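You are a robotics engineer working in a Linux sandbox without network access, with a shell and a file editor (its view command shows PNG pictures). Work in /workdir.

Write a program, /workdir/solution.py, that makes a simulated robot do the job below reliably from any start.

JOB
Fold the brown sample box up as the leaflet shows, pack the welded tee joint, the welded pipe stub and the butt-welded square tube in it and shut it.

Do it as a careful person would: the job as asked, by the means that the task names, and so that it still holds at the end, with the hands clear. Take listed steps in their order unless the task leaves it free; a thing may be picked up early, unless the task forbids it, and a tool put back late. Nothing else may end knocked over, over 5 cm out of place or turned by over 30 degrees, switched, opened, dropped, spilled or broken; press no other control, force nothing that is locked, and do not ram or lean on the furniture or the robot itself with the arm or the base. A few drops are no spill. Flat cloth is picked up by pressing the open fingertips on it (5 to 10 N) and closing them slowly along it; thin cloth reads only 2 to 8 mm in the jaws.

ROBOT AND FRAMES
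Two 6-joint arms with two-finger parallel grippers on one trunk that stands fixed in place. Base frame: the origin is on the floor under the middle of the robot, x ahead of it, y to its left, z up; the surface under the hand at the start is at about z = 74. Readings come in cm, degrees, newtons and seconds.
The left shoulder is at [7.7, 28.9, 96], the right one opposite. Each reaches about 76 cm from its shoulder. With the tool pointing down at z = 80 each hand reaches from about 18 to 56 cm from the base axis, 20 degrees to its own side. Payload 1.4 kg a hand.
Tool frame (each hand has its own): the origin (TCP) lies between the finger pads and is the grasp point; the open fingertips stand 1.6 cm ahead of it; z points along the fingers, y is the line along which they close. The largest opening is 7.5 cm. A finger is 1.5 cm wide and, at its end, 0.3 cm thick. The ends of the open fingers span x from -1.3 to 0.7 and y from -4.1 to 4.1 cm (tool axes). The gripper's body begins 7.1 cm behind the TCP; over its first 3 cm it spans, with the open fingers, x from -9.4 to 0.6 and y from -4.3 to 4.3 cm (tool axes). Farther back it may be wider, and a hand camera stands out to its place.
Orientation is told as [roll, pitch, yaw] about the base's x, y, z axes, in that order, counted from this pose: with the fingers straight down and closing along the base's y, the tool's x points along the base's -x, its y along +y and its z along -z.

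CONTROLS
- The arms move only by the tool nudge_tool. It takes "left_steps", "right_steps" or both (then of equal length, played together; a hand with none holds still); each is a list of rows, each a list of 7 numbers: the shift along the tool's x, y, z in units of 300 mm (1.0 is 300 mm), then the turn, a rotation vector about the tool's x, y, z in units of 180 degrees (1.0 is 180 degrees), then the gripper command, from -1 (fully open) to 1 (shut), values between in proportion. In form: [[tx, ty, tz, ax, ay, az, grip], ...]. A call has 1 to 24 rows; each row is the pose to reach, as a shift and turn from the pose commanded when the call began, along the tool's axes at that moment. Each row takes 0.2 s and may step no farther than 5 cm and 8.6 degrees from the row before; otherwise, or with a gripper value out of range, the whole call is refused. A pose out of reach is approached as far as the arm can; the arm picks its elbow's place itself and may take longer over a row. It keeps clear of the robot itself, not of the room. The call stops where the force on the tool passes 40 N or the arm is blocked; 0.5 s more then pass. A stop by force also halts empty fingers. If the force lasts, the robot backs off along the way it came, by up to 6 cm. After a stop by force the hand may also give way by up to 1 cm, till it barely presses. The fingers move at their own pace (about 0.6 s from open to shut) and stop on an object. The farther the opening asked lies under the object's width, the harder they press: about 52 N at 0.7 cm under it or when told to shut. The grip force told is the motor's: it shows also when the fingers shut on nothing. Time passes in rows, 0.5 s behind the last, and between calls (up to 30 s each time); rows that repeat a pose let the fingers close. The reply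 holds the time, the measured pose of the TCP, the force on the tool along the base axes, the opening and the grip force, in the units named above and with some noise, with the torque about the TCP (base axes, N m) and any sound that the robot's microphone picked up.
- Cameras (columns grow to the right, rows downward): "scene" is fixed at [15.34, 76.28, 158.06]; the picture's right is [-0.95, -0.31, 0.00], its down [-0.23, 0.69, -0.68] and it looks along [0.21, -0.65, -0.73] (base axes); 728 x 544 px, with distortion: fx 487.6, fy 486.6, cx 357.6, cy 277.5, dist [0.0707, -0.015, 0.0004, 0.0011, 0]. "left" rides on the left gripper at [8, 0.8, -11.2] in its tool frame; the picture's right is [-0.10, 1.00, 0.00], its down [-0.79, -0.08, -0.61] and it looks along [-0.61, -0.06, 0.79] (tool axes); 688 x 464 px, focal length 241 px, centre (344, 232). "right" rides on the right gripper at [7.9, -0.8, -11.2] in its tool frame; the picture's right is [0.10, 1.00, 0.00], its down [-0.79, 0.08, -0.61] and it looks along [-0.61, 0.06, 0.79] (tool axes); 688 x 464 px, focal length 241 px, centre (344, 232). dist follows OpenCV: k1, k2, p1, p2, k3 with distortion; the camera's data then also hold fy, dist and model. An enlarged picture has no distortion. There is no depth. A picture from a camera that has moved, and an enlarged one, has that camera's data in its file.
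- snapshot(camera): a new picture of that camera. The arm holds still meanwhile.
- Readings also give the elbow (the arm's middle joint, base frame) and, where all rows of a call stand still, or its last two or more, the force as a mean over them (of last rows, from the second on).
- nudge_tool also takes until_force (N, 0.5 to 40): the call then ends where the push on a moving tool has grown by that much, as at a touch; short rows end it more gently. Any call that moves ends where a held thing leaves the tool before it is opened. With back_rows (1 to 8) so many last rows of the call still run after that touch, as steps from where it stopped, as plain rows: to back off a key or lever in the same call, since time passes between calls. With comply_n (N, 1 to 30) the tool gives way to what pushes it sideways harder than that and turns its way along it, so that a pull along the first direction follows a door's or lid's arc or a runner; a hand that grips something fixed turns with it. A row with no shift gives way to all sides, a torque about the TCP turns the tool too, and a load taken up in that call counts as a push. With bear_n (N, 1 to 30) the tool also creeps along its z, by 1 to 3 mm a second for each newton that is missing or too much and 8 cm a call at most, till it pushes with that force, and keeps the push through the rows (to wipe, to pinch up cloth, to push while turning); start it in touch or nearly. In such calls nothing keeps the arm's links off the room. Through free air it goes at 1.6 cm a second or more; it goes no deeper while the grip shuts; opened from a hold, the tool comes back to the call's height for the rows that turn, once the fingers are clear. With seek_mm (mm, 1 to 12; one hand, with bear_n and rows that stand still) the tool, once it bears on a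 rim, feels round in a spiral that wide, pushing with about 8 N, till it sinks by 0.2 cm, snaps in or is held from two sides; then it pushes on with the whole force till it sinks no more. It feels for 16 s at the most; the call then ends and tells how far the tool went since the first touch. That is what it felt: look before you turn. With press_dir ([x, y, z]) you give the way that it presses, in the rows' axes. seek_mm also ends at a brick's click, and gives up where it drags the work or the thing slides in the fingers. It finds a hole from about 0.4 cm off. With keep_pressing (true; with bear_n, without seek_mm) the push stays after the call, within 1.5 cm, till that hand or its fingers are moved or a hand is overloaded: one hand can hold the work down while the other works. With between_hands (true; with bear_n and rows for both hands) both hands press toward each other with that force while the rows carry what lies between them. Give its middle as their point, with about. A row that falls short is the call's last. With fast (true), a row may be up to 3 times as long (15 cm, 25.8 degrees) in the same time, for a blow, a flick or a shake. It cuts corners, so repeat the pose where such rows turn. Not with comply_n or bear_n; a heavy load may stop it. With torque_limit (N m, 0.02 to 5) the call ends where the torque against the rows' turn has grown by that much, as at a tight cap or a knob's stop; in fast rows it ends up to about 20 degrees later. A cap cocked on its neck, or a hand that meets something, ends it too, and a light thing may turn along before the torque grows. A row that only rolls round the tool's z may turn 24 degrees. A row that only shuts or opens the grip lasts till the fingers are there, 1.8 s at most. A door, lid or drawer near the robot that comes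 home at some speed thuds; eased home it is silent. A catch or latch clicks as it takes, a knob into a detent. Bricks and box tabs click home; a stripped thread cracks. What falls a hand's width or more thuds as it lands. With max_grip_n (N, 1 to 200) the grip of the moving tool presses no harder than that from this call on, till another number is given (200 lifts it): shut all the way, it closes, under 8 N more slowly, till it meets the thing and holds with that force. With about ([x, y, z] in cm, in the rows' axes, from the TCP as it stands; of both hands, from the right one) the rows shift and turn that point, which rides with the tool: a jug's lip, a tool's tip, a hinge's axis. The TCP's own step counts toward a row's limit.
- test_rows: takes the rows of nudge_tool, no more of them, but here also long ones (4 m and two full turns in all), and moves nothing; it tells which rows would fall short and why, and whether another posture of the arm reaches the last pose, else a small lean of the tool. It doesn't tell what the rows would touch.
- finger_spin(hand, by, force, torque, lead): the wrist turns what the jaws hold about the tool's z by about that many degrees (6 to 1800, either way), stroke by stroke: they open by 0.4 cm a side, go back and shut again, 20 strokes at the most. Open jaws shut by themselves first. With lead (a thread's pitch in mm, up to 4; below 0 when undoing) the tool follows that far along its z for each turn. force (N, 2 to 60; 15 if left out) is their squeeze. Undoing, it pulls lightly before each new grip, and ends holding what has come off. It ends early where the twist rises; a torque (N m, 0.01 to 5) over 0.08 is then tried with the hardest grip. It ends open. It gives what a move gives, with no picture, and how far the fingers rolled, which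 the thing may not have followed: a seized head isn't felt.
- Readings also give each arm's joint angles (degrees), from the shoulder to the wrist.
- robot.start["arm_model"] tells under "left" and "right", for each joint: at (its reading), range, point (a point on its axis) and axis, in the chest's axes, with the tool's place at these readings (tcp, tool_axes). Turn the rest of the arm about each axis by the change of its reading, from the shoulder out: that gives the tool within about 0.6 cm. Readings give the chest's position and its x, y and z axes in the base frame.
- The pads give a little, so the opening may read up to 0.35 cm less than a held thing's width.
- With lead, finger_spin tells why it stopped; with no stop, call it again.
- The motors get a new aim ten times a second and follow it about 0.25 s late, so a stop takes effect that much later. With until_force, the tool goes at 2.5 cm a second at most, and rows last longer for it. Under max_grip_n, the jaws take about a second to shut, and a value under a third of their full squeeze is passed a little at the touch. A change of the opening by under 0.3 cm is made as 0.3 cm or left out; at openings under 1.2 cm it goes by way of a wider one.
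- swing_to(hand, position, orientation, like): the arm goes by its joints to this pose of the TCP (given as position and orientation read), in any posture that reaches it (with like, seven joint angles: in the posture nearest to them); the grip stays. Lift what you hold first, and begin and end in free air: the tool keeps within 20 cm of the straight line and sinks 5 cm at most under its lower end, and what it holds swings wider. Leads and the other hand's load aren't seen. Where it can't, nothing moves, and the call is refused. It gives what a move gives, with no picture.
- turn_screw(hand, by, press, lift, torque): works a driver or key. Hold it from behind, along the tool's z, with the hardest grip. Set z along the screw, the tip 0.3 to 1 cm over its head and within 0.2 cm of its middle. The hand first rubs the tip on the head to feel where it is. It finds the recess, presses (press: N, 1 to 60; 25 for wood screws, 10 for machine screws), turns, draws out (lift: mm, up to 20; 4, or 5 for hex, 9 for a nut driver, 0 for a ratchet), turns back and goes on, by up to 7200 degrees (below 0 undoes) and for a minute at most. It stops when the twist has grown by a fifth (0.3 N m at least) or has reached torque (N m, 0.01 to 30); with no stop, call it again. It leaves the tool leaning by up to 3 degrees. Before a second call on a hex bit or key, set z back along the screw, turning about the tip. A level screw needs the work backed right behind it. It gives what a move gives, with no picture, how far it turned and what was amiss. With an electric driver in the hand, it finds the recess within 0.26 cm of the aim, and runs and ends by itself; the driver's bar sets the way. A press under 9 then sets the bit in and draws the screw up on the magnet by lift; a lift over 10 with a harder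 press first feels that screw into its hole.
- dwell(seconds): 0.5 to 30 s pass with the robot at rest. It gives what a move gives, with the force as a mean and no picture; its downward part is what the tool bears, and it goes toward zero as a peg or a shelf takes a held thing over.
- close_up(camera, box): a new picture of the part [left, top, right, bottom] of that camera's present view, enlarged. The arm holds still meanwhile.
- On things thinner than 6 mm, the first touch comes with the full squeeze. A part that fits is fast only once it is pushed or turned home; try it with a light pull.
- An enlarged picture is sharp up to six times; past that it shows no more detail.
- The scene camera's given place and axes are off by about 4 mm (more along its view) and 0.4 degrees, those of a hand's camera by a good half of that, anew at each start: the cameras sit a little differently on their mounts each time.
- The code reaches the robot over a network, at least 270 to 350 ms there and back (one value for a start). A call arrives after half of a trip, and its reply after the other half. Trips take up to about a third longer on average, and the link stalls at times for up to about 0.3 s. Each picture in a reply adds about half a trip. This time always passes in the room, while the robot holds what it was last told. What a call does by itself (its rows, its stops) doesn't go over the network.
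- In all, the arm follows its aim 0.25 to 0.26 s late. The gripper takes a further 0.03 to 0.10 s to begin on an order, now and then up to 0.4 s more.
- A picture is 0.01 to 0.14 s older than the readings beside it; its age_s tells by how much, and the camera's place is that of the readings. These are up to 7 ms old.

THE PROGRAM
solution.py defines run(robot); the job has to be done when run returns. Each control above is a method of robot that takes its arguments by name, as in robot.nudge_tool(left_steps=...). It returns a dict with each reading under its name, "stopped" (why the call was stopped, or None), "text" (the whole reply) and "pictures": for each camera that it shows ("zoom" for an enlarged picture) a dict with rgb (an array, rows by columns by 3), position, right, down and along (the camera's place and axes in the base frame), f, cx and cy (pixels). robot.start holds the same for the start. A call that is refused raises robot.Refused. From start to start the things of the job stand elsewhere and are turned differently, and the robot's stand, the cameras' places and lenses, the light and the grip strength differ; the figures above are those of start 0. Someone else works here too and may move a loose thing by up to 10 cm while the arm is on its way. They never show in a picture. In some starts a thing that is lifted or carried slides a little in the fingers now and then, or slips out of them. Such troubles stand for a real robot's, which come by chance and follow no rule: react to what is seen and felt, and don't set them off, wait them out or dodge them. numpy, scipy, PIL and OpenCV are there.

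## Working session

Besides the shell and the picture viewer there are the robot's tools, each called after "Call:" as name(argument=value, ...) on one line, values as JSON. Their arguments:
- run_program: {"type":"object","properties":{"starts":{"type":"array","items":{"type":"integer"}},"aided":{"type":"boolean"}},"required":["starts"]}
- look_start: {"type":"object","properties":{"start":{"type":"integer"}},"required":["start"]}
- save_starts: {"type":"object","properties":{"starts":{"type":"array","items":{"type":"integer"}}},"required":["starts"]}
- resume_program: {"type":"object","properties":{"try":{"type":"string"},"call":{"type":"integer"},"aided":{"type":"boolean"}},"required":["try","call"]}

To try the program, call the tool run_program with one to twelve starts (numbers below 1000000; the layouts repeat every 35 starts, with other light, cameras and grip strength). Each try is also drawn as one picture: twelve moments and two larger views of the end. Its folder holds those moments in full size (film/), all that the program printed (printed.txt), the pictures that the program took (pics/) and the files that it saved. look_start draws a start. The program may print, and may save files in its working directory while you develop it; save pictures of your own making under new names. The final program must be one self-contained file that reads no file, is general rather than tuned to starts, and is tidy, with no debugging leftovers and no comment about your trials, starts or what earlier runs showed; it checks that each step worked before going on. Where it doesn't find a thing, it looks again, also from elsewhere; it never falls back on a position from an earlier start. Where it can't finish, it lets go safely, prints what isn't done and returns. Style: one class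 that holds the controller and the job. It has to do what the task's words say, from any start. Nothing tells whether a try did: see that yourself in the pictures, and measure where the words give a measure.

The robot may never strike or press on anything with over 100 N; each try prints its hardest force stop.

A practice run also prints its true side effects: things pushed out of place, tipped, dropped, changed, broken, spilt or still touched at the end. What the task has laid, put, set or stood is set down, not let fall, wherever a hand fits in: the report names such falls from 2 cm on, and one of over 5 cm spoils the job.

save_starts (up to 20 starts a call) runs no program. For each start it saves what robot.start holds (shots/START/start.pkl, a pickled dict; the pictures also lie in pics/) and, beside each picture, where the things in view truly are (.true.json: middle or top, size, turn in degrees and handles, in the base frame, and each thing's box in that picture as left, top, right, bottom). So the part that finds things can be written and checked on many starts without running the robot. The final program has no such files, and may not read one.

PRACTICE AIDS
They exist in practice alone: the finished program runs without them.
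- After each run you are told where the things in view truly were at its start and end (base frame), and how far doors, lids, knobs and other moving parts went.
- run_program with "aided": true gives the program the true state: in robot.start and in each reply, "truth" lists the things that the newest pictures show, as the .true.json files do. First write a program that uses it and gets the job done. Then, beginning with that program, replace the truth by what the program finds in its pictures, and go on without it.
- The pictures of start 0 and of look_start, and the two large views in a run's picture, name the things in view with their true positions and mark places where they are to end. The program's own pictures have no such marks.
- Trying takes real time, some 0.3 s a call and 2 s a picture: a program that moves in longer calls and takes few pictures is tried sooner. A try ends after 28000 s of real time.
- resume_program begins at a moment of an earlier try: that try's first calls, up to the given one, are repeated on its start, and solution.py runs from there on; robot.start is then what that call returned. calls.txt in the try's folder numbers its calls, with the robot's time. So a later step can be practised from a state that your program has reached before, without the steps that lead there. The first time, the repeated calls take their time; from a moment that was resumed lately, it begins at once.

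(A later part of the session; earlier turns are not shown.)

```bash
cd /workdir && cat src/a_head.py && cat src/g_steps.py
```

```text
"""Fold a flat mailer box, pack three welded samples in it and shut it.

Lengths are in cm, angles in degrees, forces in N. The box's own axes are u
(from its left side to its right side) and v (from its front towards the lid).
"""
from collections import Counter
from itertools import product
from types import SimpleNamespace

import cv2
import numpy as np
from scipy.ndimage import distance_transform_edt, gaussian_filter, map_coordinates, maximum_filter
from scipy.spatial.transform import Rotation

HANDS = ('left', 'right')
OTHER = {'left': 'right', 'right': 'left'}
SIGN = {'left': 1, 'right': -1}
X, Y, Z = np.eye(3)
DOWN = np.diag([-1., 1., -1.])            # tool axes at roll, pitch and yaw 0
TIP = np.array([0, 0, 1.6])               # fingertips in the tool frame
PAD = np.array([-.3, 0, 1.6])             # middle of their ends
OPEN = 7.5
ATTEMPTS = 7                              # at one task, without getting on
TABLE, CARD = 74., .3
PLAN_CORNER, PLAN_SIZE = (5, -55), (80, 130)               # the part of the bench that is mapped

UPPER_ARM, FOREARM = 26.4, np.hypot(24.5, 6)
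JOINT_RANGE = np.array([[-148, 173], [-88, 118], [2, 175], [-88, 88], [2, 178], [-118, 118.]])
PARKED = {'left': (-118, -20, 100, 80, 90, 0), 'right': (0, -20, 100, 80, 90, 0)}
HULL = np.array([[-.3, 3, 1, 1], [-.3, -3, 1, 1], [0, 3.2, -8.4, 1.4], [0, -3.2, -8.4, 1.4],
                 [-8.3, 3.2, -8, 1.6], [-8.3, -3.2, -8, 1.6], [8.6, 0, -12, 2.4],
                 [-4.4, 0, -16.6, 4.5]])                   # balls (x, y, z, radius) round a hand
JOINT_STIFFNESS = np.array([80, 80, 80, 10, 10, 10.])      # N m per radian


def vec(*values):
    return np.array(values, float)


def unit(v):
    return np.asarray(v, float) / np.linalg.norm(v)


def cos(angle):
    return np.cos(np.radians(angle))


def sin(angle):
    return np.sin(np.radians(angle))


def tan(angle):
    return np.tan(np.radians(angle))


def atan2(y, x):
    return np.degrees(np.arctan2(y, x))


def wrap(angle, period=360):
    return (angle + period / 2) % period - period / 2


def rot(axis, angle=1.):
    """Rotation by the vector axis * angle."""
    return cv2.Rodrigues(np.radians(np.asarray(axis, float) * angle))[0]


def rotvec(R):
    return Rotation.from_matrix(R).as_rotvec(degrees=True)


def tool_axes(z, x):
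    """Tool orientation with the fingers along z and the camera towards x."""
    z = unit(z)
    x = unit(x - (x @ z) * z)
    return np.stack([x, np.cross(z, x), z], 1)


def steps(a, b, size):
    """Evenly spaced values after a, up to and with b."""
    return np.linspace(a, b, int(abs(b - a) / size) + 2)[1:]


def through(*corners, size=8):
    """Tuples that lead from corner to corner, with no value changing by more than `size`."""
    corners = np.array(corners, float)
    return [a + (b - a) * t for a, b in zip(corners, corners[1:])
            for t in steps(0, 1, size / max(size, abs(b - a).max()))]


def blank_panels():
    """The die cut: name -> (parent, point on the crease, outward direction, outline)."""
    def both(half):
        return half + [(-u, v) for u, v in half[::-1]]

    def flip(outline, su, sv=1):
        return [(su * u, sv * v) for u, v in outline]

    side = [(10.15, -8.45), (15.45, -8.45), (15.45, 8.45), (10.15, 8.45)]
    ear = [(10.5, 8.32), (15.3, 8.32), (15.3, 12.3), (14.35, 14.3), (10.5, 14.3)]
    wing = [(9.7, 14.5), (10.7, 14.8), (11.55, 15.4), (12.4, 16.3), (13.25, 17.6),
            (14.2, 19.6), (14.2, 27.9), (9.7, 29.55)]
    panels = {
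        'base': (None, (0, 0), (0, 0), both([(10.15, -8.65), (10.15, 8.65)])),
        'front wall': ('base', (0, -8.65), (0, -1), both([(10.2, -14.), (10.2, -8.65)])),
        'wall top': ('front wall', (0, -13.96), (0, -1), both([(9.85, -14.64), (9.85, -13.96)])),
        'inner wall': ('wall top', (0, -14.64), (0, -1), both([(9.6, -19.8), (9.85, -14.64)])),
        'back wall': ('base', (0, 8.65), (0, 1), both([(10.2, 8.65), (10.2, 14.)])),
        'lid': ('back wall', (0, 13.96), (0, 1), both([(9.7, 13.96), (9.7, 30.28)])),
        'lid flap': ('lid', (0, 30.28), (0, 1), both([(9.15, 30.28), (8.1, 34.8)]))}
    for name, su in (('left', -1), ('right', 1)):
        panels[f'{name} side'] = ('base', (su * 10.15, 0), (su, 0), flip(side, su))
        for end, sv in (('front', -1), ('back', 1)):
            panels[f'{name} {end} ear'] = (f'{name} side', (su * 12.9, sv * 8.32), (0, sv),
                                           flip(ear, su, sv))
        panels[f'{name} lid wing'] = ('lid', (su * 9.7, 23.7), (su, 0), flip(wing, su))
    return panels


def prism(outline, height):
    return np.array([(x, y, z) for x, y in outline for z in (0, height)])


def slab(length, width, height):
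    return prism(product((-length / 2, length / 2), (-width / 2, width / 2)), height)


# Convex covers of a gripper's body, and of a finger (y counts from its pad).
PALM = prism(product((-9.4, .9), (-4.6, 4.6)), -3.2) - 5.9 * Z
FINGER = np.array([(x, y, z) for z, xs, ys in ((1.7, (-1.2, .7), (-.1, .5)), (-5.7, (-8, .9), (-.1, 2.9)),
                                               (-7.5, (-8, .9), (-.1, 2.9))) for x in xs for y in ys])
# The samples as convex pieces, lying along x.
SAMPLES = {'tee joint': [slab(7, 4.4, .5), slab(7, .5, 2.7)],
           'pipe stub': [slab(4.6, 4.6, .5), prism([(1.5 * cos(a), 1.5 * sin(a)) for a in range(0, 360, 30)], 2.7)],
           'square tube': [slab(8, 2.5, 2.5)]}
OPENINGS = {'tee joint': 4, 'pipe stub': 5.6, 'square tube': 5.1}     # of the jaws that go round them
LANES = {'tee joint': -5.7, 'pipe stub': 0, 'square tube': 5.7}        # where they lie in the box (u)
PANELS = blank_panels()
NAMES = list(PANELS)
PARENTS = np.array([NAMES.index(PANELS[name][0] or name) for name in NAMES])
# Flaps that are taken by their edge: their length, and where along the crease that can be done.
FLAPS = {'left side': (5.3, (-5, 0, 5)), 'right side': (5.3, (-5, 0, 5)),
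         'left lid wing': (4.5, (-1.5, 1.5)), 'right lid wing': (4.5, (-1.5, 1.5)),
         'lid flap': (4.52, (-3, 0, 3)), 'wall top': (5.84, (3.3,))}

# The way of the finger that rolls the front in: its tip's distance inside the front crease and
# height over it, the tool's angle, the opening, and the push inward and down.
ROLL = [(0, 9.3, 72, 4.5, 2.5, 0), (1.3, 9.2, 72, 5, 3, 1), (2.5, 8.6, 72, 5, 3, 3), (3.2, 7.8, 72, 5.2, 3, 4),
        (3.4, 6.8, 72, 5.2, 1, 6), (3.4, 5.8, 74, 5, 0, 7), (3.3, 4.8, 78, 4.6, 0, 8), (3.1, 3.6, 84, 4, 0, 8),
        (3, 2.4, 90, 3.6, 0, 8), (2.9, 1.3, 92, 3.5, 0, 6)]

# Corners (see lid_path) of the ways that pinch the lid's flap in, lower the lid with it, and press the lid down.
PINCH = [(90, 22, 2.5, 0, 75, OPEN, 3, 1), (90, 22, 2.5, 0, 50, OPEN, 3, 1), (90, 22, 4.5, 0, 49, 7.1, 3, 2),
         (90, 22, 4.5, 0, 53, 6.5, 3, 3), (90, 22, 4.5, 0, 58, 5.9, 3, 4), (90, 22, 4.5, 0, 63, 5.1, 3, 5),
         (90, 22, 4.5, 0, 68, 3.9, 3, 5)]
LOWER = [(90, 45, 4.5, 0, 90, 3.9, 2.5, 3.5), (90, 62, 4.5, 0, 106, 3.9, 2.5, 2), (90, 79, 4.5, 0, 122, 3.9, 3, 1)]
PRESS = [(90, 82, 4, 0, 95, 4.8, 3, 0), (90, 84, 4, 0, 85, OPEN, 3, 0), (90, 90, 4, 0, 80, OPEN, 10, 0)]

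# Layout of the estimated state: each arm's errors (6 joints, foot, camera mount),
# the scene camera's error, the box (x, y, yaw) and the angle of every crease.
ARM = {'left': np.arange(15), 'right': np.arange(15, 30)}
SCENE = np.arange(30, 36)
BOX = np.arange(36, 39)
CREASE = {name: 39 + i for i, name in enumerate(NAMES[1:])}
STATES = 39 + len(CREASE)


class Trouble(Exception):
    """An attempt at a step has to be given up."""


class BoxPacker:
    """The controller and the job."""

    def __init__(self, robot):
        self.robot = robot
        self.reply = start = robot.start
        self.command = {h: self.reading(h) for h in HANDS}
        self.jaws = {h: OPEN for h in HANDS}
        self.scene = {**start['pictures']['scene'], 'name': 'scene'}
        self.mount = {}
        for h in HANDS:
            p, R = self.command[h]
            picture = start['pictures'][h]
            self.mount[h] = (R.T @ (picture['position'] - p), R.T @ self.camera_axes(picture))
        self.state = np.zeros(STATES)
        spread = np.full(STATES, .2)
        for h in HANDS:
            spread[ARM[h]] = [.7, .7, .7, 4, 2.5, 2.5, 1.8, .8, .8, .2, .2, .2, .25, .25, .25]
        spread[SCENE] = [.4, .4, .4, .35, .35, .35]
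        self.covariance = np.diag(spread ** 2)
        self.bench_edge, self.bench_end, self.room = 15, -55, np.full(PLAN_SIZE, 50.)
        self.parts, self.packed, self.load = {}, {}, None
        self.task, self.tried, self.confused, self.clicks = 'find the box', Counter(), False, 0
        self.borders = [self.border(name) for name in NAMES]
        self.edges = self.edge_samples()
        self.carried_by = np.array([[self.hangs_on(a, b) for b in CREASE] for a in NAMES])

    # ------------------------------------------------------------------ sides, ears, wings and flap

    def ways_to_lift(self, name, tops):
        """Hands and places for lifting a flap by its edge and turning it to one of `tops`."""
        for hand, offset, camera, top in product(HANDS, FLAPS[name][1], (-1, 1), tops):
            flap = self.flap(name, offset, camera)
            poses = [(flap.hinge + out * flap.out + up * Z, flap.axes(angle)) for out, up, angle in
                     ((2.5, 0, 86), (2.5, 8, 90), (2, 2, 124), (-2, 0, 86), (-2, 8, 90))]
            poses.append((flap.hinge + (flap.length - 1.5) * flap.way(top), flap.axes(top)))
            yield SimpleNamespace(hand=hand, name=name, place=(name, offset, camera), top=top, poses=poses,
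                                  cost=abs(offset) / 10 + (max(tops) - top) / 12, tag=(name, offset, camera, top),
                                  key=(hand, name, offset, camera))

    def loosen(self, hand, place, slope, inset, roll):
        """Work at a crease until its flap's edge stands at `slope`."""
        name, flap = place[0], self.flap(*place)
        self.approach(hand, self.aim(hand, flap.hinge + 2 * flap.out + 7 * Z, flap.axes(90)), OPEN)
        for grip in (12.5, 12.5, 14.5, 16.5):
            if self.slope(place) >= slope:
                return
            self.break_crease(hand, self.flap(*place), self.slope(place), inset, roll, grip)
            self.moved(.6, {name: (self.angle(name) + slope, 2 + slope / 2)})
            self.look(hand)
            self.note('broken')
        if self.slope(place) < .7 * slope:
            raise Trouble(f'the {name} does not lift')

    def fold_flap(self, names, upright, tops, wait):
        """Fold the handiest of these flaps so far over, and for so long, that it springs back to upright."""
        way = self.choose(lambda: (way for name in names for way in self.ways_to_lift(name, tops)))
        hand, name, place, lap = way.hand, way.name, way.place, 1.7
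        if self.angle(name) > 48:
            self.pinch(hand, self.edge_grip(place, lap), {name: 87})
        else:
            self.loosen(hand, place, 11.5, 1.2, 34)
            lap = self.grab(hand, self.flap(*place), self.slope(place))
            if not self.holds_card(hand):
                raise Trouble(f'the {name} was missed')
        top = way.top if lap < 3 else min(way.top, 125)
        self.swing(hand, self.flap(*place), lap, steps(87, top, 8))
        self.call('dwell', seconds=wait if top > 130 or name == 'lid flap' else .5); self.note('top', hand)
        self.swing(hand, self.flap(*place), lap, steps(top, 85, 8))
        self.let_go(hand, 6, 5)
        self.moved(1, {name: (.6 * top - 5, 25)})
        self.look(hand); self.note('swung')
        for _ in range(2 if top < 130 else 0):
            if 48 < self.angle(name) < upright:
                self.press_over(hand, self.flap(*place), self.angle(name), wait)
                self.moved(.7, {name: (upright, 15)})
                self.look(hand); self.note('pressed')

    def fold_ear(self, names, top, wait):
        """Pinch the handiest of these ears from above, and twist it in."""
        def ways():
            for name, hand, camera, stand in product(names, HANDS, (-1, 1), (80, 87)):
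                side, crease, _, _ = PANELS[name]
                su, sv = np.sign(crease)
                grip = self.grip(name, (su * 13.6, sv * 12.3), (su, 0), camera)
                poses = [self.gripped(grip, self.bent({side: stand, name: a}))
                         for a in (self.angle(name), 80, 120, top)]
                yield SimpleNamespace(hand=hand, name=name, grip=grip, angles={side: stand}, cost=(87 - stand) / 10,
                                      poses=poses + [(p + 6 * Z, R) for p, R in poses[:3:2]], tag=(name, camera, stand))

        def twist(start, end, push):
            self.carry(hand, way.grip, [self.bent({**way.angles, name: a}) for a in steps(start, end, 10)], push)

        way = self.choose(ways)
        hand, name = way.hand, way.name
        self.pinch(hand, way.grip, way.angles)
        twist(self.angle(name), top, 5)
        self.call('dwell', seconds=wait); self.note('top', hand)
        twist(top, 95, 3)
        self.let_go(hand, 2.5, 4)
        self.moved(.6, {name: (85, 25), PANELS[name][0]: (self.angle(PANELS[name][0]), 3)})
        self.look(hand); self.note('ear')

    # ------------------------------------------------------------------ the rolled front

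    def front_hand(self):
        return 'right' if cos(self.state[BOX[2]]) > 0 else 'left'

    def curl(self):
        return self.angle('wall top') + self.angle('inner wall')

    def front_edge(self, flap, wall, curl):
        """The outer corner of the front's edge, at these angles of the wall and of what is above it."""
        return flap.hinge + 5.31 * flap.way(wall) + 5.8 * flap.way(wall + curl) + CARD / 2 * flap.way(wall + curl - 90)

    def lift_path(self, place, wall0, curl0):
        """Rows (place, tool axes, point of the tool, opening, push) that lift the front by its edge."""
        flap, path = self.flap('front wall', *place), []
        for wall, curl, lap, tool, width, inward, up in through(
                (wall0, curl0, 1.2, 86, 6, 6, -1), (wall0 + 10, curl0 + 12, 1.2, 68, 6, 6, 1),
                (45, curl0 + 12, 1.5, 68, 5, 4, 0), (88, curl0 + 12, 1.8, 87, 4, 4, 0), size=5):
            tip = self.front_edge(flap, wall, curl) - lap * flap.way(tool)
            tip[2] = max(tip[2], TABLE)
            path.append((tip, flap.axes(tool), flap.pad(width), width, up * Z - inward * flap.out))
        return path

    def roll_path(self, place, rows):
        """Rows (place, tool axes, point of the tool, opening, push) for the finger that rolls the front in."""
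        flap = self.flap('front wall', *place)
        return [(flap.hinge - inside * flap.out + height * Z, flap.axes(tool), flap.pad(-width), width,
                 -inward * flap.out - down * Z) for inside, height, tool, width, inward, down in rows]

    def commands(self, hand, path):
        return [(*self.aim(hand, p, R, at, push), width) for p, R, at, width, push in path]

    @staticmethod
    def poses(path):
        return [(p + R @ (PAD - at), R) for p, R, at, _, _ in path]

    def choose_for_front(self):
        """One hand lifts and rolls the front, while the other holds the base."""
        def ways():
            for place in product((-5, -2.5, 0, 2.5, 5), (-1, 1)):
                lift = self.poses(self.lift_path(place, 0, 4)[::4]) * bool(self.angle('front wall') < 30)
                roll = self.poses(self.roll_path(place, [(-7, 7, 70, 3, 0, 0), *ROLL[::3], (.8, 1, 98, 1, 0, 0)]))
                yield SimpleNamespace(hand=self.front_hand(), place=place, cost=abs(place[0]) / 10, tag=place,
                                      poses=lift + roll + [(p + 6 * Z, R) for p, R in (lift[:1] + roll[::4])],
                                      stages=[lift[-1:] + roll[1:]])

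        return self.choose(ways, lambda: self.ways_to_hold(OTHER[self.front_hand()], 2.5, (-20, -30)))

    def fold_front(self):
        """Raise the front wall, roll its top and the inner wall over, and click the tabs home."""
        if self.angle('front wall') < 30 and self.slope(('wall top', 0, 1)) < 2.5:
            way = self.choose(lambda: self.ways_to_lift('wall top', (90,)))
            self.loosen(way.hand, way.place, 2.5, 1.1, 28)
        way, aid = self.choose_for_front()
        self.hold_down(aid.hand, aid.spot, aid.R, 20); self.note('held', aid.hand); self.mark('held')
        if self.angle('front wall') < 30:
            self.raise_front(way.hand, way.place)
        self.mark('raised')
        self.roll_front(way.hand, way.place)
        self.mark('rolled')
        self.latch_front(way.hand, way.place, aid)

    def raise_front(self, hand, place):
        p, R, at, width, _ = self.lift_path(place, self.angle('front wall'), self.curl())[0]
        self.approach(hand, self.aim(hand, p + 6 * Z, R, at), width)
        path = self.lift_path(place, self.angle('front wall'), self.curl())
        p, R, at, width, _ = path[0]
        start = p + .8 * self.flap('front wall', *place).out
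        near = self.aim(hand, start + 1.3 * Z, R, at)
        self.move({hand: [near]}, step=1.5, hold=1)
        self.settle(hand, near)
        self.touch_down(hand, start, R, at, 2)
        commands = self.commands(hand, path)
        self.move({hand: commands[:1]}, step=.7, hold=2)
        self.move({hand: commands[1:]}, hold=3); self.note('lift', hand)
        self.move({hand: [self.aim(hand, p, R, at) for p, R, at, _, _ in path[:-12:-2]]})
        self.lift_off(hand, 5)
        self.moved(.7, {'front wall': (40, 20), 'wall top': (self.angle('wall top') + 5, 5)})
        self.look(hand); self.note('raised')
        if self.angle('front wall') < 30:
            raise Trouble('the front wall did not come up')

    def creep(self, hand, path):
        """Follow a path row by row, making up for what the soft joints give."""
        lead = np.zeros(3)
        for p, R, at, width, push in path:
            for _ in range(3):
                self.move({hand: [(*self.aim(hand, p + lead, R, at, push), width)]}, step=1, turn=4, hold=1)
                miss = self.point(hand, at) - p
                lead = np.clip(lead - .7 * miss, [-2.5, -2.5, -3.5], [2.5, 2.5, 0])
                self.note('r', hand, lead)
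                if np.linalg.norm(np.maximum(miss, [-9, -9, 0])) < .7:
                    break

    def roll_front(self, hand, place):
        flap, wall, curl = self.flap('front wall', *place), self.angle('front wall'), self.curl()
        lap = np.interp(wall + curl, [80, 110], [1.7, 2.2])
        tip = self.front_edge(flap, wall, curl) - lap * flap.way(max(wall + curl, 86)) - flap.hinge
        inside, height = -tip @ flap.out, tip[2]
        rows = [(inside - 2.2, height, 72, 3, 0, 0), (inside - .4, height, 72, 3, 0, 0)]
        rows += [(-2.5, 8.9, 72, 4, 1, 0)] * bool(curl < 30)
        rows += [row for row in ROLL if row[1] < 5.6 + 4.3 * cos(curl + 5)]
        path = self.roll_path(place, rows)
        self.travel(hand, self.commands(hand, path)[0][:2], 3)
        self.tips = True
        self.creep(hand, path[1:])

    def drag_inner_wall(self, hand, flap):
        """Squeeze the foot of the rolled wall over its slots, ease the grip, and slide down with it."""
        def squeeze(widths, height, grip, push):
            foot = flap.hinge + .8 * flap.out + height * Z
            self.move({hand: [(*self.aim(hand, foot, flap.axes(98), flap.pad(w), -push * Z), w) for w in widths]},
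                      step=1.5, hold=4, max_grip_n=grip)
            self.note(f'{height} {grip} {push}', hand, str(self.clicks))

        squeeze([3, 2.5, 2, 1.5, 1, 0], 2, 200, 2)
        for grip, push in ((20, 12), (12, 18), (7, 18)):
            squeeze([0], 1, grip, push)
        foot = self.point(hand, PAD)
        squeeze([3], 1, 200, 0)
        return foot

    def latch_front(self, hand, place, aid):
        """Bring the tabs into their slots, and press on the wall top until they click."""
        flap, self.clicks = self.flap('front wall', *place), 0
        for inside in (.2, .4, 0):
            foot, R = self.drag_inner_wall(hand, flap), flap.axes(90)
            top = vec(*foot[:2], flap.hinge[2] + 5.6) - inside * flap.out
            astride, above = (self.aim(hand, top + rise * Z, R, PAD) for rise in (-3, 2.5))
            self.move({hand: [astride, above]}, hold=2)
            self.settle(hand, above)
            self.set_jaws(hand, 0)
            self.move({hand: [self.aim(hand, top + 1.2 * Z, R, PAD)]}, step=1.5)
            self.touch_down(hand, top, R, PAD, 26); self.note('press', hand, str(self.clicks))
            self.move({hand: [self.shifted(hand, 0 * Z), above, (*above, 4.5)]}, step=2, hold=2)
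            if self.clicks >= 2:
                break
            self.move({hand: [self.aim(hand, top - 3 * Z - .7 * flap.out, R, PAD)]}, step=1.5)
        self.lift_off(hand, 3 if self.clicks >= 2 else 8)
        self.lift_off(aid.hand, 7)
        self.park(aid.hand)
        self.moved(.5, self.pair('side', (88, 2)) | self.pair('front ear', (90, 1)))
        if self.clicks:
            self.moved(0, {'front wall': (90, .5), 'wall top': (89, .04), 'inner wall': (91, .04)})
        else:
            self.moved(0, {'front wall': (65, 15), 'wall top': (45, 15), 'inner wall': (55, 15)})
        self.look(hand); self.note('front'); self.tips = False
```

```bash
cd /workdir && cat solution.py | tail -40 && ls runs | tail -12 && wc -l src/*.py
```

```text
import sys; sys.path.insert(0,'/workdir/dev')
from harness import *
import harness; harness.FIX=False
def run(robot):
    job.ROLL[:]=[(0, 9.1, 72, 4.5, 2, 0), (1.2, 8.9, 72, 5, 2.5, 1), (2.1, 8.3, 72, 5, 2, 3), (2.5, 7.6, 72, 5, 1, 4),
        (2.5, 6.8, 72, 5, -1.5, 6), (2.4, 5.8, 74, 5, -1.5, 7), (2.6, 4.8, 78, 4.6, -1, 8), (2.9, 3.6, 84, 4, 0, 8),
        (3, 2.4, 90, 3.6, 0, 8), (2.9, 1.6, 92, 3.5, 0, 5)]
    b=Dev(robot,('101_start47',238)); b.show=('FW','WT','IW','LS','RS','LFE','RFE')
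    b.roll_front('right',(-5,-1))
    b.drag_inner_wall('right',b.flap('front wall',-5,-1))
099_start70
099_start75
099_start88
100_start17
100_start32
101_start36
101_start41
101_start47
101_start63
102_start47
103_start47
104_start47
   199 src/a_head.py
   257 src/b_arm.py
   322 src/c_see.py
   149 src/d_find.py
   103 src/d_room.py
   179 src/e_fold.py
   138 src/f_plan.py
   223 src/g_steps.py
   145 src/h_lid.py
   165 src/i_pack.py
   106 src/j_job.py
  1986 total
```

```bash
cd /workdir && cat src/j_job.py src/e_fold.py && cat runs/103_start47/printed.txt | cut -c1-260
```

```text
    # ------------------------------------------------------------------ the job

    def get_bearings(self):
        """Find the flat box, the bench and what stands on it."""
        views = [self.view(name, self.robot.start['pictures'][name]) for name in ('scene', *HANDS)]
        for view in views[1:]:
            self.find_fingertips(view)
        found = self.find_blank(views)
        for hand in HANDS:
            self.park(hand)
        views = [self.snapshot(name) for name in ('scene', *HANDS)]
        if not (found or self.find_blank(views)):
            raise Trouble('the flat box is not seen')
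        self.map_bench(views)

    def withdraw(self):
        """Set down what is carried, open both hands and take them clear."""
        (carrier, kind), self.load = self.load or (None, None), None
        if carrier and self.width(carrier) > .2:
            p, R = self.tool(carrier)
            self.move({carrier: [self.aim(carrier, vec(*p[:2], TABLE + .5), R, PAD)]}, step=.7, until_force=15)
        for hand in HANDS:
            if self.point(hand)[2] < TABLE + 24 and not self.parked(hand):
                self.set_jaws(hand, min(OPEN, self.width(hand) + 2), max_grip_n=200)
                self.lift_off(hand, max(3, TABLE + 8 - self.point(hand)[2]))
        if carrier:
            self.set_jaws(carrier, OPEN)
            self.see_samples(self.snapshot(carrier), kind)
        for hand in HANDS * 2:
            try:
                self.park(hand)
            except Trouble:
                self.move({hand: [(self.command[hand][0] + vec(0, 5 * SIGN[hand], 3), self.command[hand][1])]})

    def achieve(self, task, left_to_do, action, creases=(), needed=True):
        """Work at a task until nothing of it is left; after a mishap, withdraw and look afresh.

        `left_to_do` is told how many degrees short a fold may be: that grows with the attempts.
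        """
        self.task, fewest, vain = task, np.inf, 0
        while vain < (ATTEMPTS if needed else 4):
            vain += 1
            try:
                if self.confused:
                    self.withdraw()
                    self.moved(2)
                    self.look(self.front_hand())
                    self.confused = False
                names = left_to_do(3 * max(0, vain - 2))
                if not names:
                    self.mark(task)
                    return
                if len(names) < fewest:
                    fewest, vain = len(names), 1
                action(names)
            except (Trouble, self.robot.Refused) as trouble:
                print(f'{task}: {trouble}')
                self.moved(0, {name: (self.angle(name), 30) for name in creases})
                self.confused = True
        if needed:
            raise Trouble('no attempt worked')

    def short_of(self, least):
        """The test for creases that have to stand at these angles at least."""
        return lambda slack: [name for name, angle in least.items() if self.angle(name) < angle - slack]

    def fold(self, task, least, action, needed=True):
        self.achieve(task, self.short_of(least), action, least, needed)

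    @staticmethod
    def pair(name, value):
        return {f'{side} {name}': value for side in HANDS}

    def steps_of_job(self):
        yield lambda: self.achieve('move the samples aside', lambda _: self.samples_in_the_way(),
                                   self.move_aside, needed=False)
        yield lambda: self.fold('fold the sides up', self.pair('side', 77),
                                lambda names: self.fold_flap(names, 77, (120, 143), 30))
        yield lambda: self.fold('fold in the front ears', self.pair('front ear', 79),
                                lambda names: self.fold_ear(names, 152, 12))
        yield lambda: self.fold('fold in the back ears', self.pair('back ear', 83),
                                lambda names: self.fold_ear(names, 157, 25))
        yield lambda: self.fold('roll the front wall', {'front wall': 86, 'wall top': 80, 'inner wall': 80},
                                lambda _: self.fold_front())
        yield lambda: self.fold('fold up the lid wings', self.pair('lid wing', 78),
                                lambda names: self.fold_flap(names, 83, (120, 146, 154), 20))
        yield lambda: self.fold('fold up the lid flap', {'lid flap': 60},
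                                lambda names: self.fold_flap(names, 0, (122, 130), 10))
        yield lambda: self.fold('raise the back wall', {'back wall': 33, 'lid': -20},
                                lambda _: self.raise_back(), needed=False)
        yield lambda: self.achieve('pack the samples', lambda _: self.loose_samples(), self.pack)
        yield lambda: self.achieve('shut the lid', lambda slack: ['lid'] * bool(self.lid_opening() > 7 + slack / 3),
                                   lambda _: self.shut_lid(), ('back wall', 'lid'))

    def run(self):
        try:
            self.get_bearings()
            for step in self.steps_of_job():
                step()
        except (Trouble, self.robot.Refused) as trouble:
            print(f'Not done, from this step on: {self.task} ({trouble})')
        try:
            self.withdraw()
        except (Trouble, self.robot.Refused) as trouble:
            print(f'The hands could not be parked: {trouble}')
    # ------------------------------------------------------------------ folding one flap

    def flap(self, name, offset, camera):
        """A flap seen from a place along its crease; the hand's camera is on side `camera`."""
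        parent, (u, v), (du, dv), _ = PANELS[name]
        turns, shifts = self.frames()
        R, t = turns[NAMES.index(parent)], shifts[NAMES.index(parent)]
        out, up = R @ vec(du, dv, 0), R[:, 2]
        back = camera * np.cross(out, up)

        def way(angle):
            return out * cos(angle) + up * sin(angle)

        def axes(angle, lean=0):
            return tool_axes(-way(angle) * cos(lean) - back * sin(lean), back)

        def pad(width):
            """End of the outer pad (width > 0) or the inner one (width < 0)."""
            return TIP + Y * np.sign(axes(90)[:, 1] @ out) * width / 2 - .3 * X

        return SimpleNamespace(name=name, hinge=R @ vec(u, v, 0) + t + offset * back, out=out, up=up,
                               length=FLAPS.get(name, [0])[0], back=back, way=way, axes=axes, pad=pad)

    def touch_down(self, hand, point, R, at, push, load_at=None):
        """Come down gently on a surface and bear on it."""
        self.move({hand: [self.aim(hand, point - .4 * Z, R, at)]}, step=.5, hold=1)
        load_at = at if load_at is None else load_at
        landed = self.point(hand, load_at)
        self.move({hand: [self.aim(hand, landed, R, load_at, -push * Z)]}, step=1, hold=1)

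    def straddle(self, hand, flap, angle, inset, push):
        """Bear on the card `inset` behind a crease, with the other finger beyond the flap's edge."""
        outside = flap.length * cos(angle) + .65
        width, R = min(OPEN, outside + inset), flap.axes(86)
        start = flap.hinge + outside * flap.out - CARD / 2 * Z
        above = self.aim(hand, start + (1.5 + flap.length * sin(angle)) * Z, R, flap.pad(width))
        near = self.aim(hand, start + 1.3 * Z, R, flap.pad(width))
        self.move({hand: [(*above, width), above, near]}, step=1.5, hold=1)
        self.settle(hand, near)
        self.touch_down(hand, start, R, flap.pad(width), push, flap.pad(-width * .6))
        return width, self.point(hand, flap.pad(-width))

    def break_crease(self, hand, flap, angle, inset, roll, grip, push=22):
        """Bend a low flap up: one finger bears down behind the crease, the other lifts the edge."""
        width, pivot = self.straddle(hand, flap, angle, inset, push)
        reach, force = flap.length * cos(angle), -Z * push - 5 * flap.out
        self.move({hand: [(*self.aim(hand, pivot + .2 * w * flap.out, flap.axes(86), flap.pad(-.6 * w), force), w)
                          for w in (width, reach - .1)]}, hold=5, max_grip_n=grip)
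        width = self.width(hand)
        self.note('closed', hand)
        pivot = self.point(hand, flap.pad(-width))
        way = [(*self.aim(hand, pivot, flap.axes(90 + a), flap.pad(-width + a / 130),
                          force * np.interp(a, [14, 40], [1, .7])), reach - .5)
               for a in np.linspace(-4, roll, 8)]
        way.append(self.aim(hand, pivot, flap.axes(90 + roll), flap.pad(-width), force / 2))
        self.move({hand: way}, turn=8)
        self.note('rolled', hand)
        pivot, width = self.point(hand, flap.pad(-self.width(hand))), min(OPEN, width + 1)
        self.move({hand: [(*self.aim(hand, pivot, flap.axes(90 + roll / 2), flap.pad(-width), -2 * Z), width),
                          self.aim(hand, pivot + 6 * Z, flap.axes(90), flap.pad(-width))]}, max_grip_n=200)

    def grab(self, hand, flap, angle, push=18):
        """Shut the jaws on a half-raised flap, which stands it up. Returns how deep it is held."""
        width, pivot = self.straddle(hand, flap, angle, .6, push)
        R, along, across = flap.axes(87), flap.way(87), flap.way(-3)

        def edge(a):
            return flap.hinge + flap.length * flap.way(a) + CARD / 2 * flap.way(a - 90)

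        lap = edge(angle)[2] - TABLE
        contact = min(CARD + lap * np.tan(np.radians(87 - angle)), flap.length)
        flex = pivot - (edge(angle) - lap * along + across * (.65 - width))
        way = [(*self.command[hand], width)]
        for w in np.r_[steps(width - .65, contact, .4), steps(contact, .6, .3), 0]:
            a = max(angle, 87 - atan2(max(w - CARD, 0), lap))
            share = np.interp(a, [30, 65], [1, .3])
            pad = edge(a) - lap * along - across * w + share * flex
            way.append((*self.aim(hand, pad, R, flap.pad(-w), -Z * push * share), w))
        self.move({hand: way}, hold=3, max_grip_n=200)
        self.note('grabbed', hand, lap)
        return lap

    def swing(self, hand, flap, lap, angles):
        """Turn a flap that is held `lap` deep about its crease."""
        self.move({hand: [self.aim(hand, flap.hinge + (flap.length - lap) * flap.way(a),
                                   flap.axes(a), flap.pad(0), -3 * Z) for a in angles]}, turn=5, hold=1)

    def press_over(self, hand, flap, angle, wait, goal=170, roll=30, push=20):
        """Over-fold a raised flap: one finger holds the card down, the other closes over the flap.

        A side must not go as far as a wing, or its ears would be bent back against the walls."""
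        width, pivot = self.straddle(hand, flap, angle, 4.4 if 'side' in flap.name else flap.length + .4, push)
        shut = (width - flap.length * cos(angle) - .65) * sin(goal) / sin(goal - roll) + .1
        way = [(-3, width)] + [(a, width - a / roll) for a in steps(0, roll, 4)]
        way += [(roll, w) for w in steps(width - 1, shut, .4)] + [(roll, shut)] * 3
        way = [(*self.aim(hand, pivot, flap.axes(90 + a), flap.pad(-w + a / 130),
                          -push * Z - flap.out * np.interp(w, [shut, 3, 5], [2, 4, 1])), w) for a, w in way]
        self.move({hand: way}, turn=4, max_grip_n=25)
        self.call('dwell', seconds=wait)
        self.note('over', hand)
        self.move({hand: [(*self.aim(hand, pivot + rise * Z, flap.axes(90 + a), flap.pad(-w), -force * Z), w)
                          for a, w, rise, force in ((roll, width - 1.5, 0, push * .6), (0, width - 1, 0, 2),
                                                    (0, width - 1, flap.length + 2, 0))]},
                  step=1.5, max_grip_n=200)

    def let_go(self, hand, width=3., back=5.):
        self.set_jaws(hand, width, hold=2)
        self.move({hand: [self.shifted(hand, -back * self.tool(hand)[1][:, 2])]})

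    # ------------------------------------------------------------------ holding the work down

    def hold_down(self, hand, spot, R, push, width=0):
        """Bear down with the fingertips at `spot` (u, v, height over the base), and stay there."""
        at = TIP + X * (.3 if R[2, 0] < 0 else -.9)
        self.approach(hand, self.aim(hand, self.on('base', *spot[:2], max(7, spot[2] + 2.5)), R, at), width)
        point = self.on('base', *spot)
        self.move({hand: [self.aim(hand, point + 1.5 * Z, R, at)]}, step=1.5, hold=1)
        self.touch_down(hand, point, R, at, push)

    def lift_off(self, hand, up=6):
        self.move({hand: [self.shifted(hand, rise * Z) for rise in (0, up)]}, step=2)

    # ------------------------------------------------------------------ pinching and turning

    def bent(self, angles):
        """The state with some creases at other angles."""
        state = self.state.copy()
        state[[CREASE[name] for name in angles]] = list(angles.values())
        return state

    @staticmethod
    def grip(name, uv, out, camera, lean=0):
        """A pinch on a panel at uv, from direction `out`, given in the blank's own axes."""
        out = vec(*out, 0)
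        back = camera * np.cross(out, Z)
        return NAMES.index(name), vec(*uv, 0), tool_axes(-out * cos(lean) - back * sin(lean), back)

    def edge_grip(self, place, lap, lean=0):
        """The pinch on a flap's edge, `lap` deep."""
        name, offset, camera = place
        _, crease, out, _ = PANELS[name]
        spot = vec(*crease) + (FLAPS[name][0] - lap) * vec(*out) + offset * camera * vec(out[1], -out[0])
        return self.grip(name, spot, out, camera, lean)

    def slope(self, place):
        """How steeply a flap's edge stands over its crease."""
        flap = self.flap(*place)
        rise = self.gripped(self.edge_grip(place, 0))[0] - flap.hinge
        return atan2(rise[2], np.sign(rise @ flap.out) * np.linalg.norm(rise[:2]))

    def holds_card(self, hand):
        return .12 < self.width(hand) < .9

    def gripped(self, grip, state=None):
        """Place of the fingertips and tool axes for a pinch."""
        panel, spot, axes = grip
        turns, shifts = self.frames(state)
        return turns[panel] @ spot + shifts[panel], turns[panel] @ axes

    def pinch(self, hand, grip, angles, width=4.):
        """Come down over a standing panel and shut the fingers, bringing creases to `angles`."""
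        def ends():
            return self.gripped(grip)[0], *self.gripped(grip, self.bent(angles))

        here, there, R = ends()
        self.approach(hand, self.aim(hand, here - 5.5 * R[:, 2], R, PAD), width)
        here, there, R = ends()
        self.move({hand: [self.aim(hand, here - back * R[:, 2], R, PAD) for back in (3.5, 0)]}, step=1.5, hold=1)
        self.move({hand: [(*self.aim(hand, here + (there - here) * t, R, PAD), width * (1 - t))
                          for t in steps(0, 1, .2)]}, hold=3)
        self.note('pinched', hand)
        if not self.holds_card(hand):
            raise Trouble(f'the {NAMES[grip[0]]} was missed')

    def carry(self, hand, grip, states, push=1.5):
        """Take the box through these states by a pinched panel, bearing down on the bench."""
        self.move({hand: [self.aim(hand, *self.gripped(grip, state), PAD, -push * Z)
                          for state in states]}, turn=6, hold=1)

[240] r w2.97 g0 F[-1 -2  0] tips [ -5.  -16.1   7. ] [ -5.  -18.9   6.1] z[ 0.    0.31 -0.95] [-0.02 -0.03 -0.1 ] T: FW=46 WT=7 IW=4 LS=82 LFE=90 RS=84 RFE=91 |40.8,15.4,-15
[241] r w3.96 g0 F[ 0 -2  0] tips [ -4.9 -11.1   9. ] [ -4.9 -14.9   7.8] z[-0.    0.32 -0.95] [-0.08 -0.03 -0.1 ] T: FW=72 WT=8 IW=5 LS=82 LFE=90 RS=84 RFE=91 |40.8,15.4,-15
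[242] r w4.53 g0 F[-2 -3  0] tips [-5.1 -8.4  9.6] [ -5.1 -12.6   8.2] z[ 0.    0.32 -0.95] [-0.07 -0.23 -0.23] T: FW=88 WT=9 IW=5 LS=82 LFE=90 RS=84 RFE=91 |40.8,15.4,-15
[243] r w5.10 g0 F[ 0 -3  2] tips [-5.1 -7.2  9.5] [ -5.1 -12.    7.8] z[-0.    0.32 -0.95] [-0.03 -0.32 -0.31] T: FW=91 WT=15 IW=10 LS=82 LFE=92 RS=84 RFE=93 |40.8,15.4,-15
[244] r w5.10 g0 F[-2 -3  4] tips [-5.1 -6.4  9. ] [ -5.1 -11.2   7.3] z[-0.    0.32 -0.95] [ 0.06 -0.22 -0.45] T: FW=92 WT=22 IW=15 LS=82 LFE=102 RS=84 RFE=106 |40.8,15.4,-15
[245] r w5.13 g1 F[-1 -3  5] tips [-5.  -5.7  8.2] [ -5.  -10.5   6.5] z[-0.    0.32 -0.95] [ 0.05 -0.29 -0.61] T: FW=92 WT=36 IW=16 LS=82 LFE=102 RS=84 RFE=106 |40.8,15.4,-15
[246] r w5.15 g2 F[0 0 6] tips [-4.8 -5.5  7. ] [ -4.8 -10.4   5.3] z[ 0.    0.33 -0.94] [-0.11 -0.44 -0.63] T: FW=91 WT=54 IW=16 LS=82 LFE=98 RS=84 RFE=97 |40.8,15.4,-15
[247] r w5.15 g2 F[1 2 7] tips [-4.9 -5.4  6.2] [ -4.8 -10.3   4.5] z[ 0.    0.31 -0.95] [-0.27 -0.68 -0.76] T: FW=90 WT=65 IW=18 LS=85 LFE=98 RS=85 RFE=98 |40.8,15.4,-15
[248] r w4.62 g2 F[1 2 8] tips [-5.1 -5.9  4.8] [ -5.  -10.4   3.7] z[ 0.    0.24 -0.97] [-0.21 -0.64 -0.67] T: FW=84 WT=90 IW=21 LS=90 LFE=90 RS=90 RFE=89 |40.8,15.4,-15
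[249] r w4.07 g2 F[0 1 4] tips [-5.1 -5.9  2.5] [-5.1 -9.9  2. ] z[-0.01  0.13 -0.99] [-0.1  -0.55  0.  ] T: FW=88 WT=96 IW=48 LS=90 LFE=90 RS=90 RFE=90 |40.8,15.4,-15
[250] r w3.50 g1 F[ 0 -1  3] tips [-5.3 -5.7  1.5] [-5.2 -9.2  1.4] z[-0.01  0.02 -1.  ] [ 0.09 -0.57  0.  ] T: FW=89 WT=97 IW=54 LS=90 LFE=90 RS=90 RFE=90 |40.8,15.4,-15
[251] r w3.50 g2 F[0 1 3] tips [-5.1 -5.7  1.2] [-5.1 -9.2  1.3] z[-0.02 -0.01 -1.  ] [ 0.19 -0.6   0.  ] T: FW=89 WT=97 IW=56 LS=90 LFE=90 RS=90 RFE=90 |40.8,15.4,-15
[252] 2 200 2 w0.90 g58 F[1 1 0] tips [-5.3 -7.9  1.5] [-5.3 -8.8  1.6] z[-0.02 -0.09 -1.  ] 0 T: FW=90 WT=68 IW=112 LS=89 LFE=90 RS=90 RFE=90 |40.8,15.5,-16 tilt 1 z74.3
[253] 1 20 12 w1.01 g24 F[-3 -3 11] tips [-5.4 -8.   1. ] [-5.4 -9.   1.1] z[-0.03 -0.09 -1.  ] 0 T: FW=90 WT=70 IW=110 LS=89 LFE=90 RS=90 RFE=90 |40.8,15.5,-16
[254] 1 12 18 w1.03 g13 F[-1 -1 15] tips [-5.5 -7.9  0.7] [-5.5 -8.9  0.8] z[-0.03 -0.09 -1.  ] 0 T: FW=90 WT=79 IW=101 LS=89 LFE=90 RS=90 RFE=90 |40.8,15.5,-16
NOTE 255 heard: click, click
[255] 1 7 18 w1.08 g8 F[ 0 -1 16] tips [-5.5 -7.9  0.5] [-5.5 -9.   0.6] z[-0.03 -0.09 -1.  ] 2 T: FW=90 WT=79 IW=101 LS=89 LFE=90 RS=90 RFE=90 |40.8,15.5,-16
[256] 1 200 0 w2.97 g0 F[-1 -3 -2] tips [-5.1 -6.6  0.8] [-5.1 -9.5  1.2] z[-0.   -0.14 -0.99] 2 T: FW=90 WT=79 IW=100 LS=89 LFE=90 RS=90 RFE=90 |40.8,15.5,-16
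```

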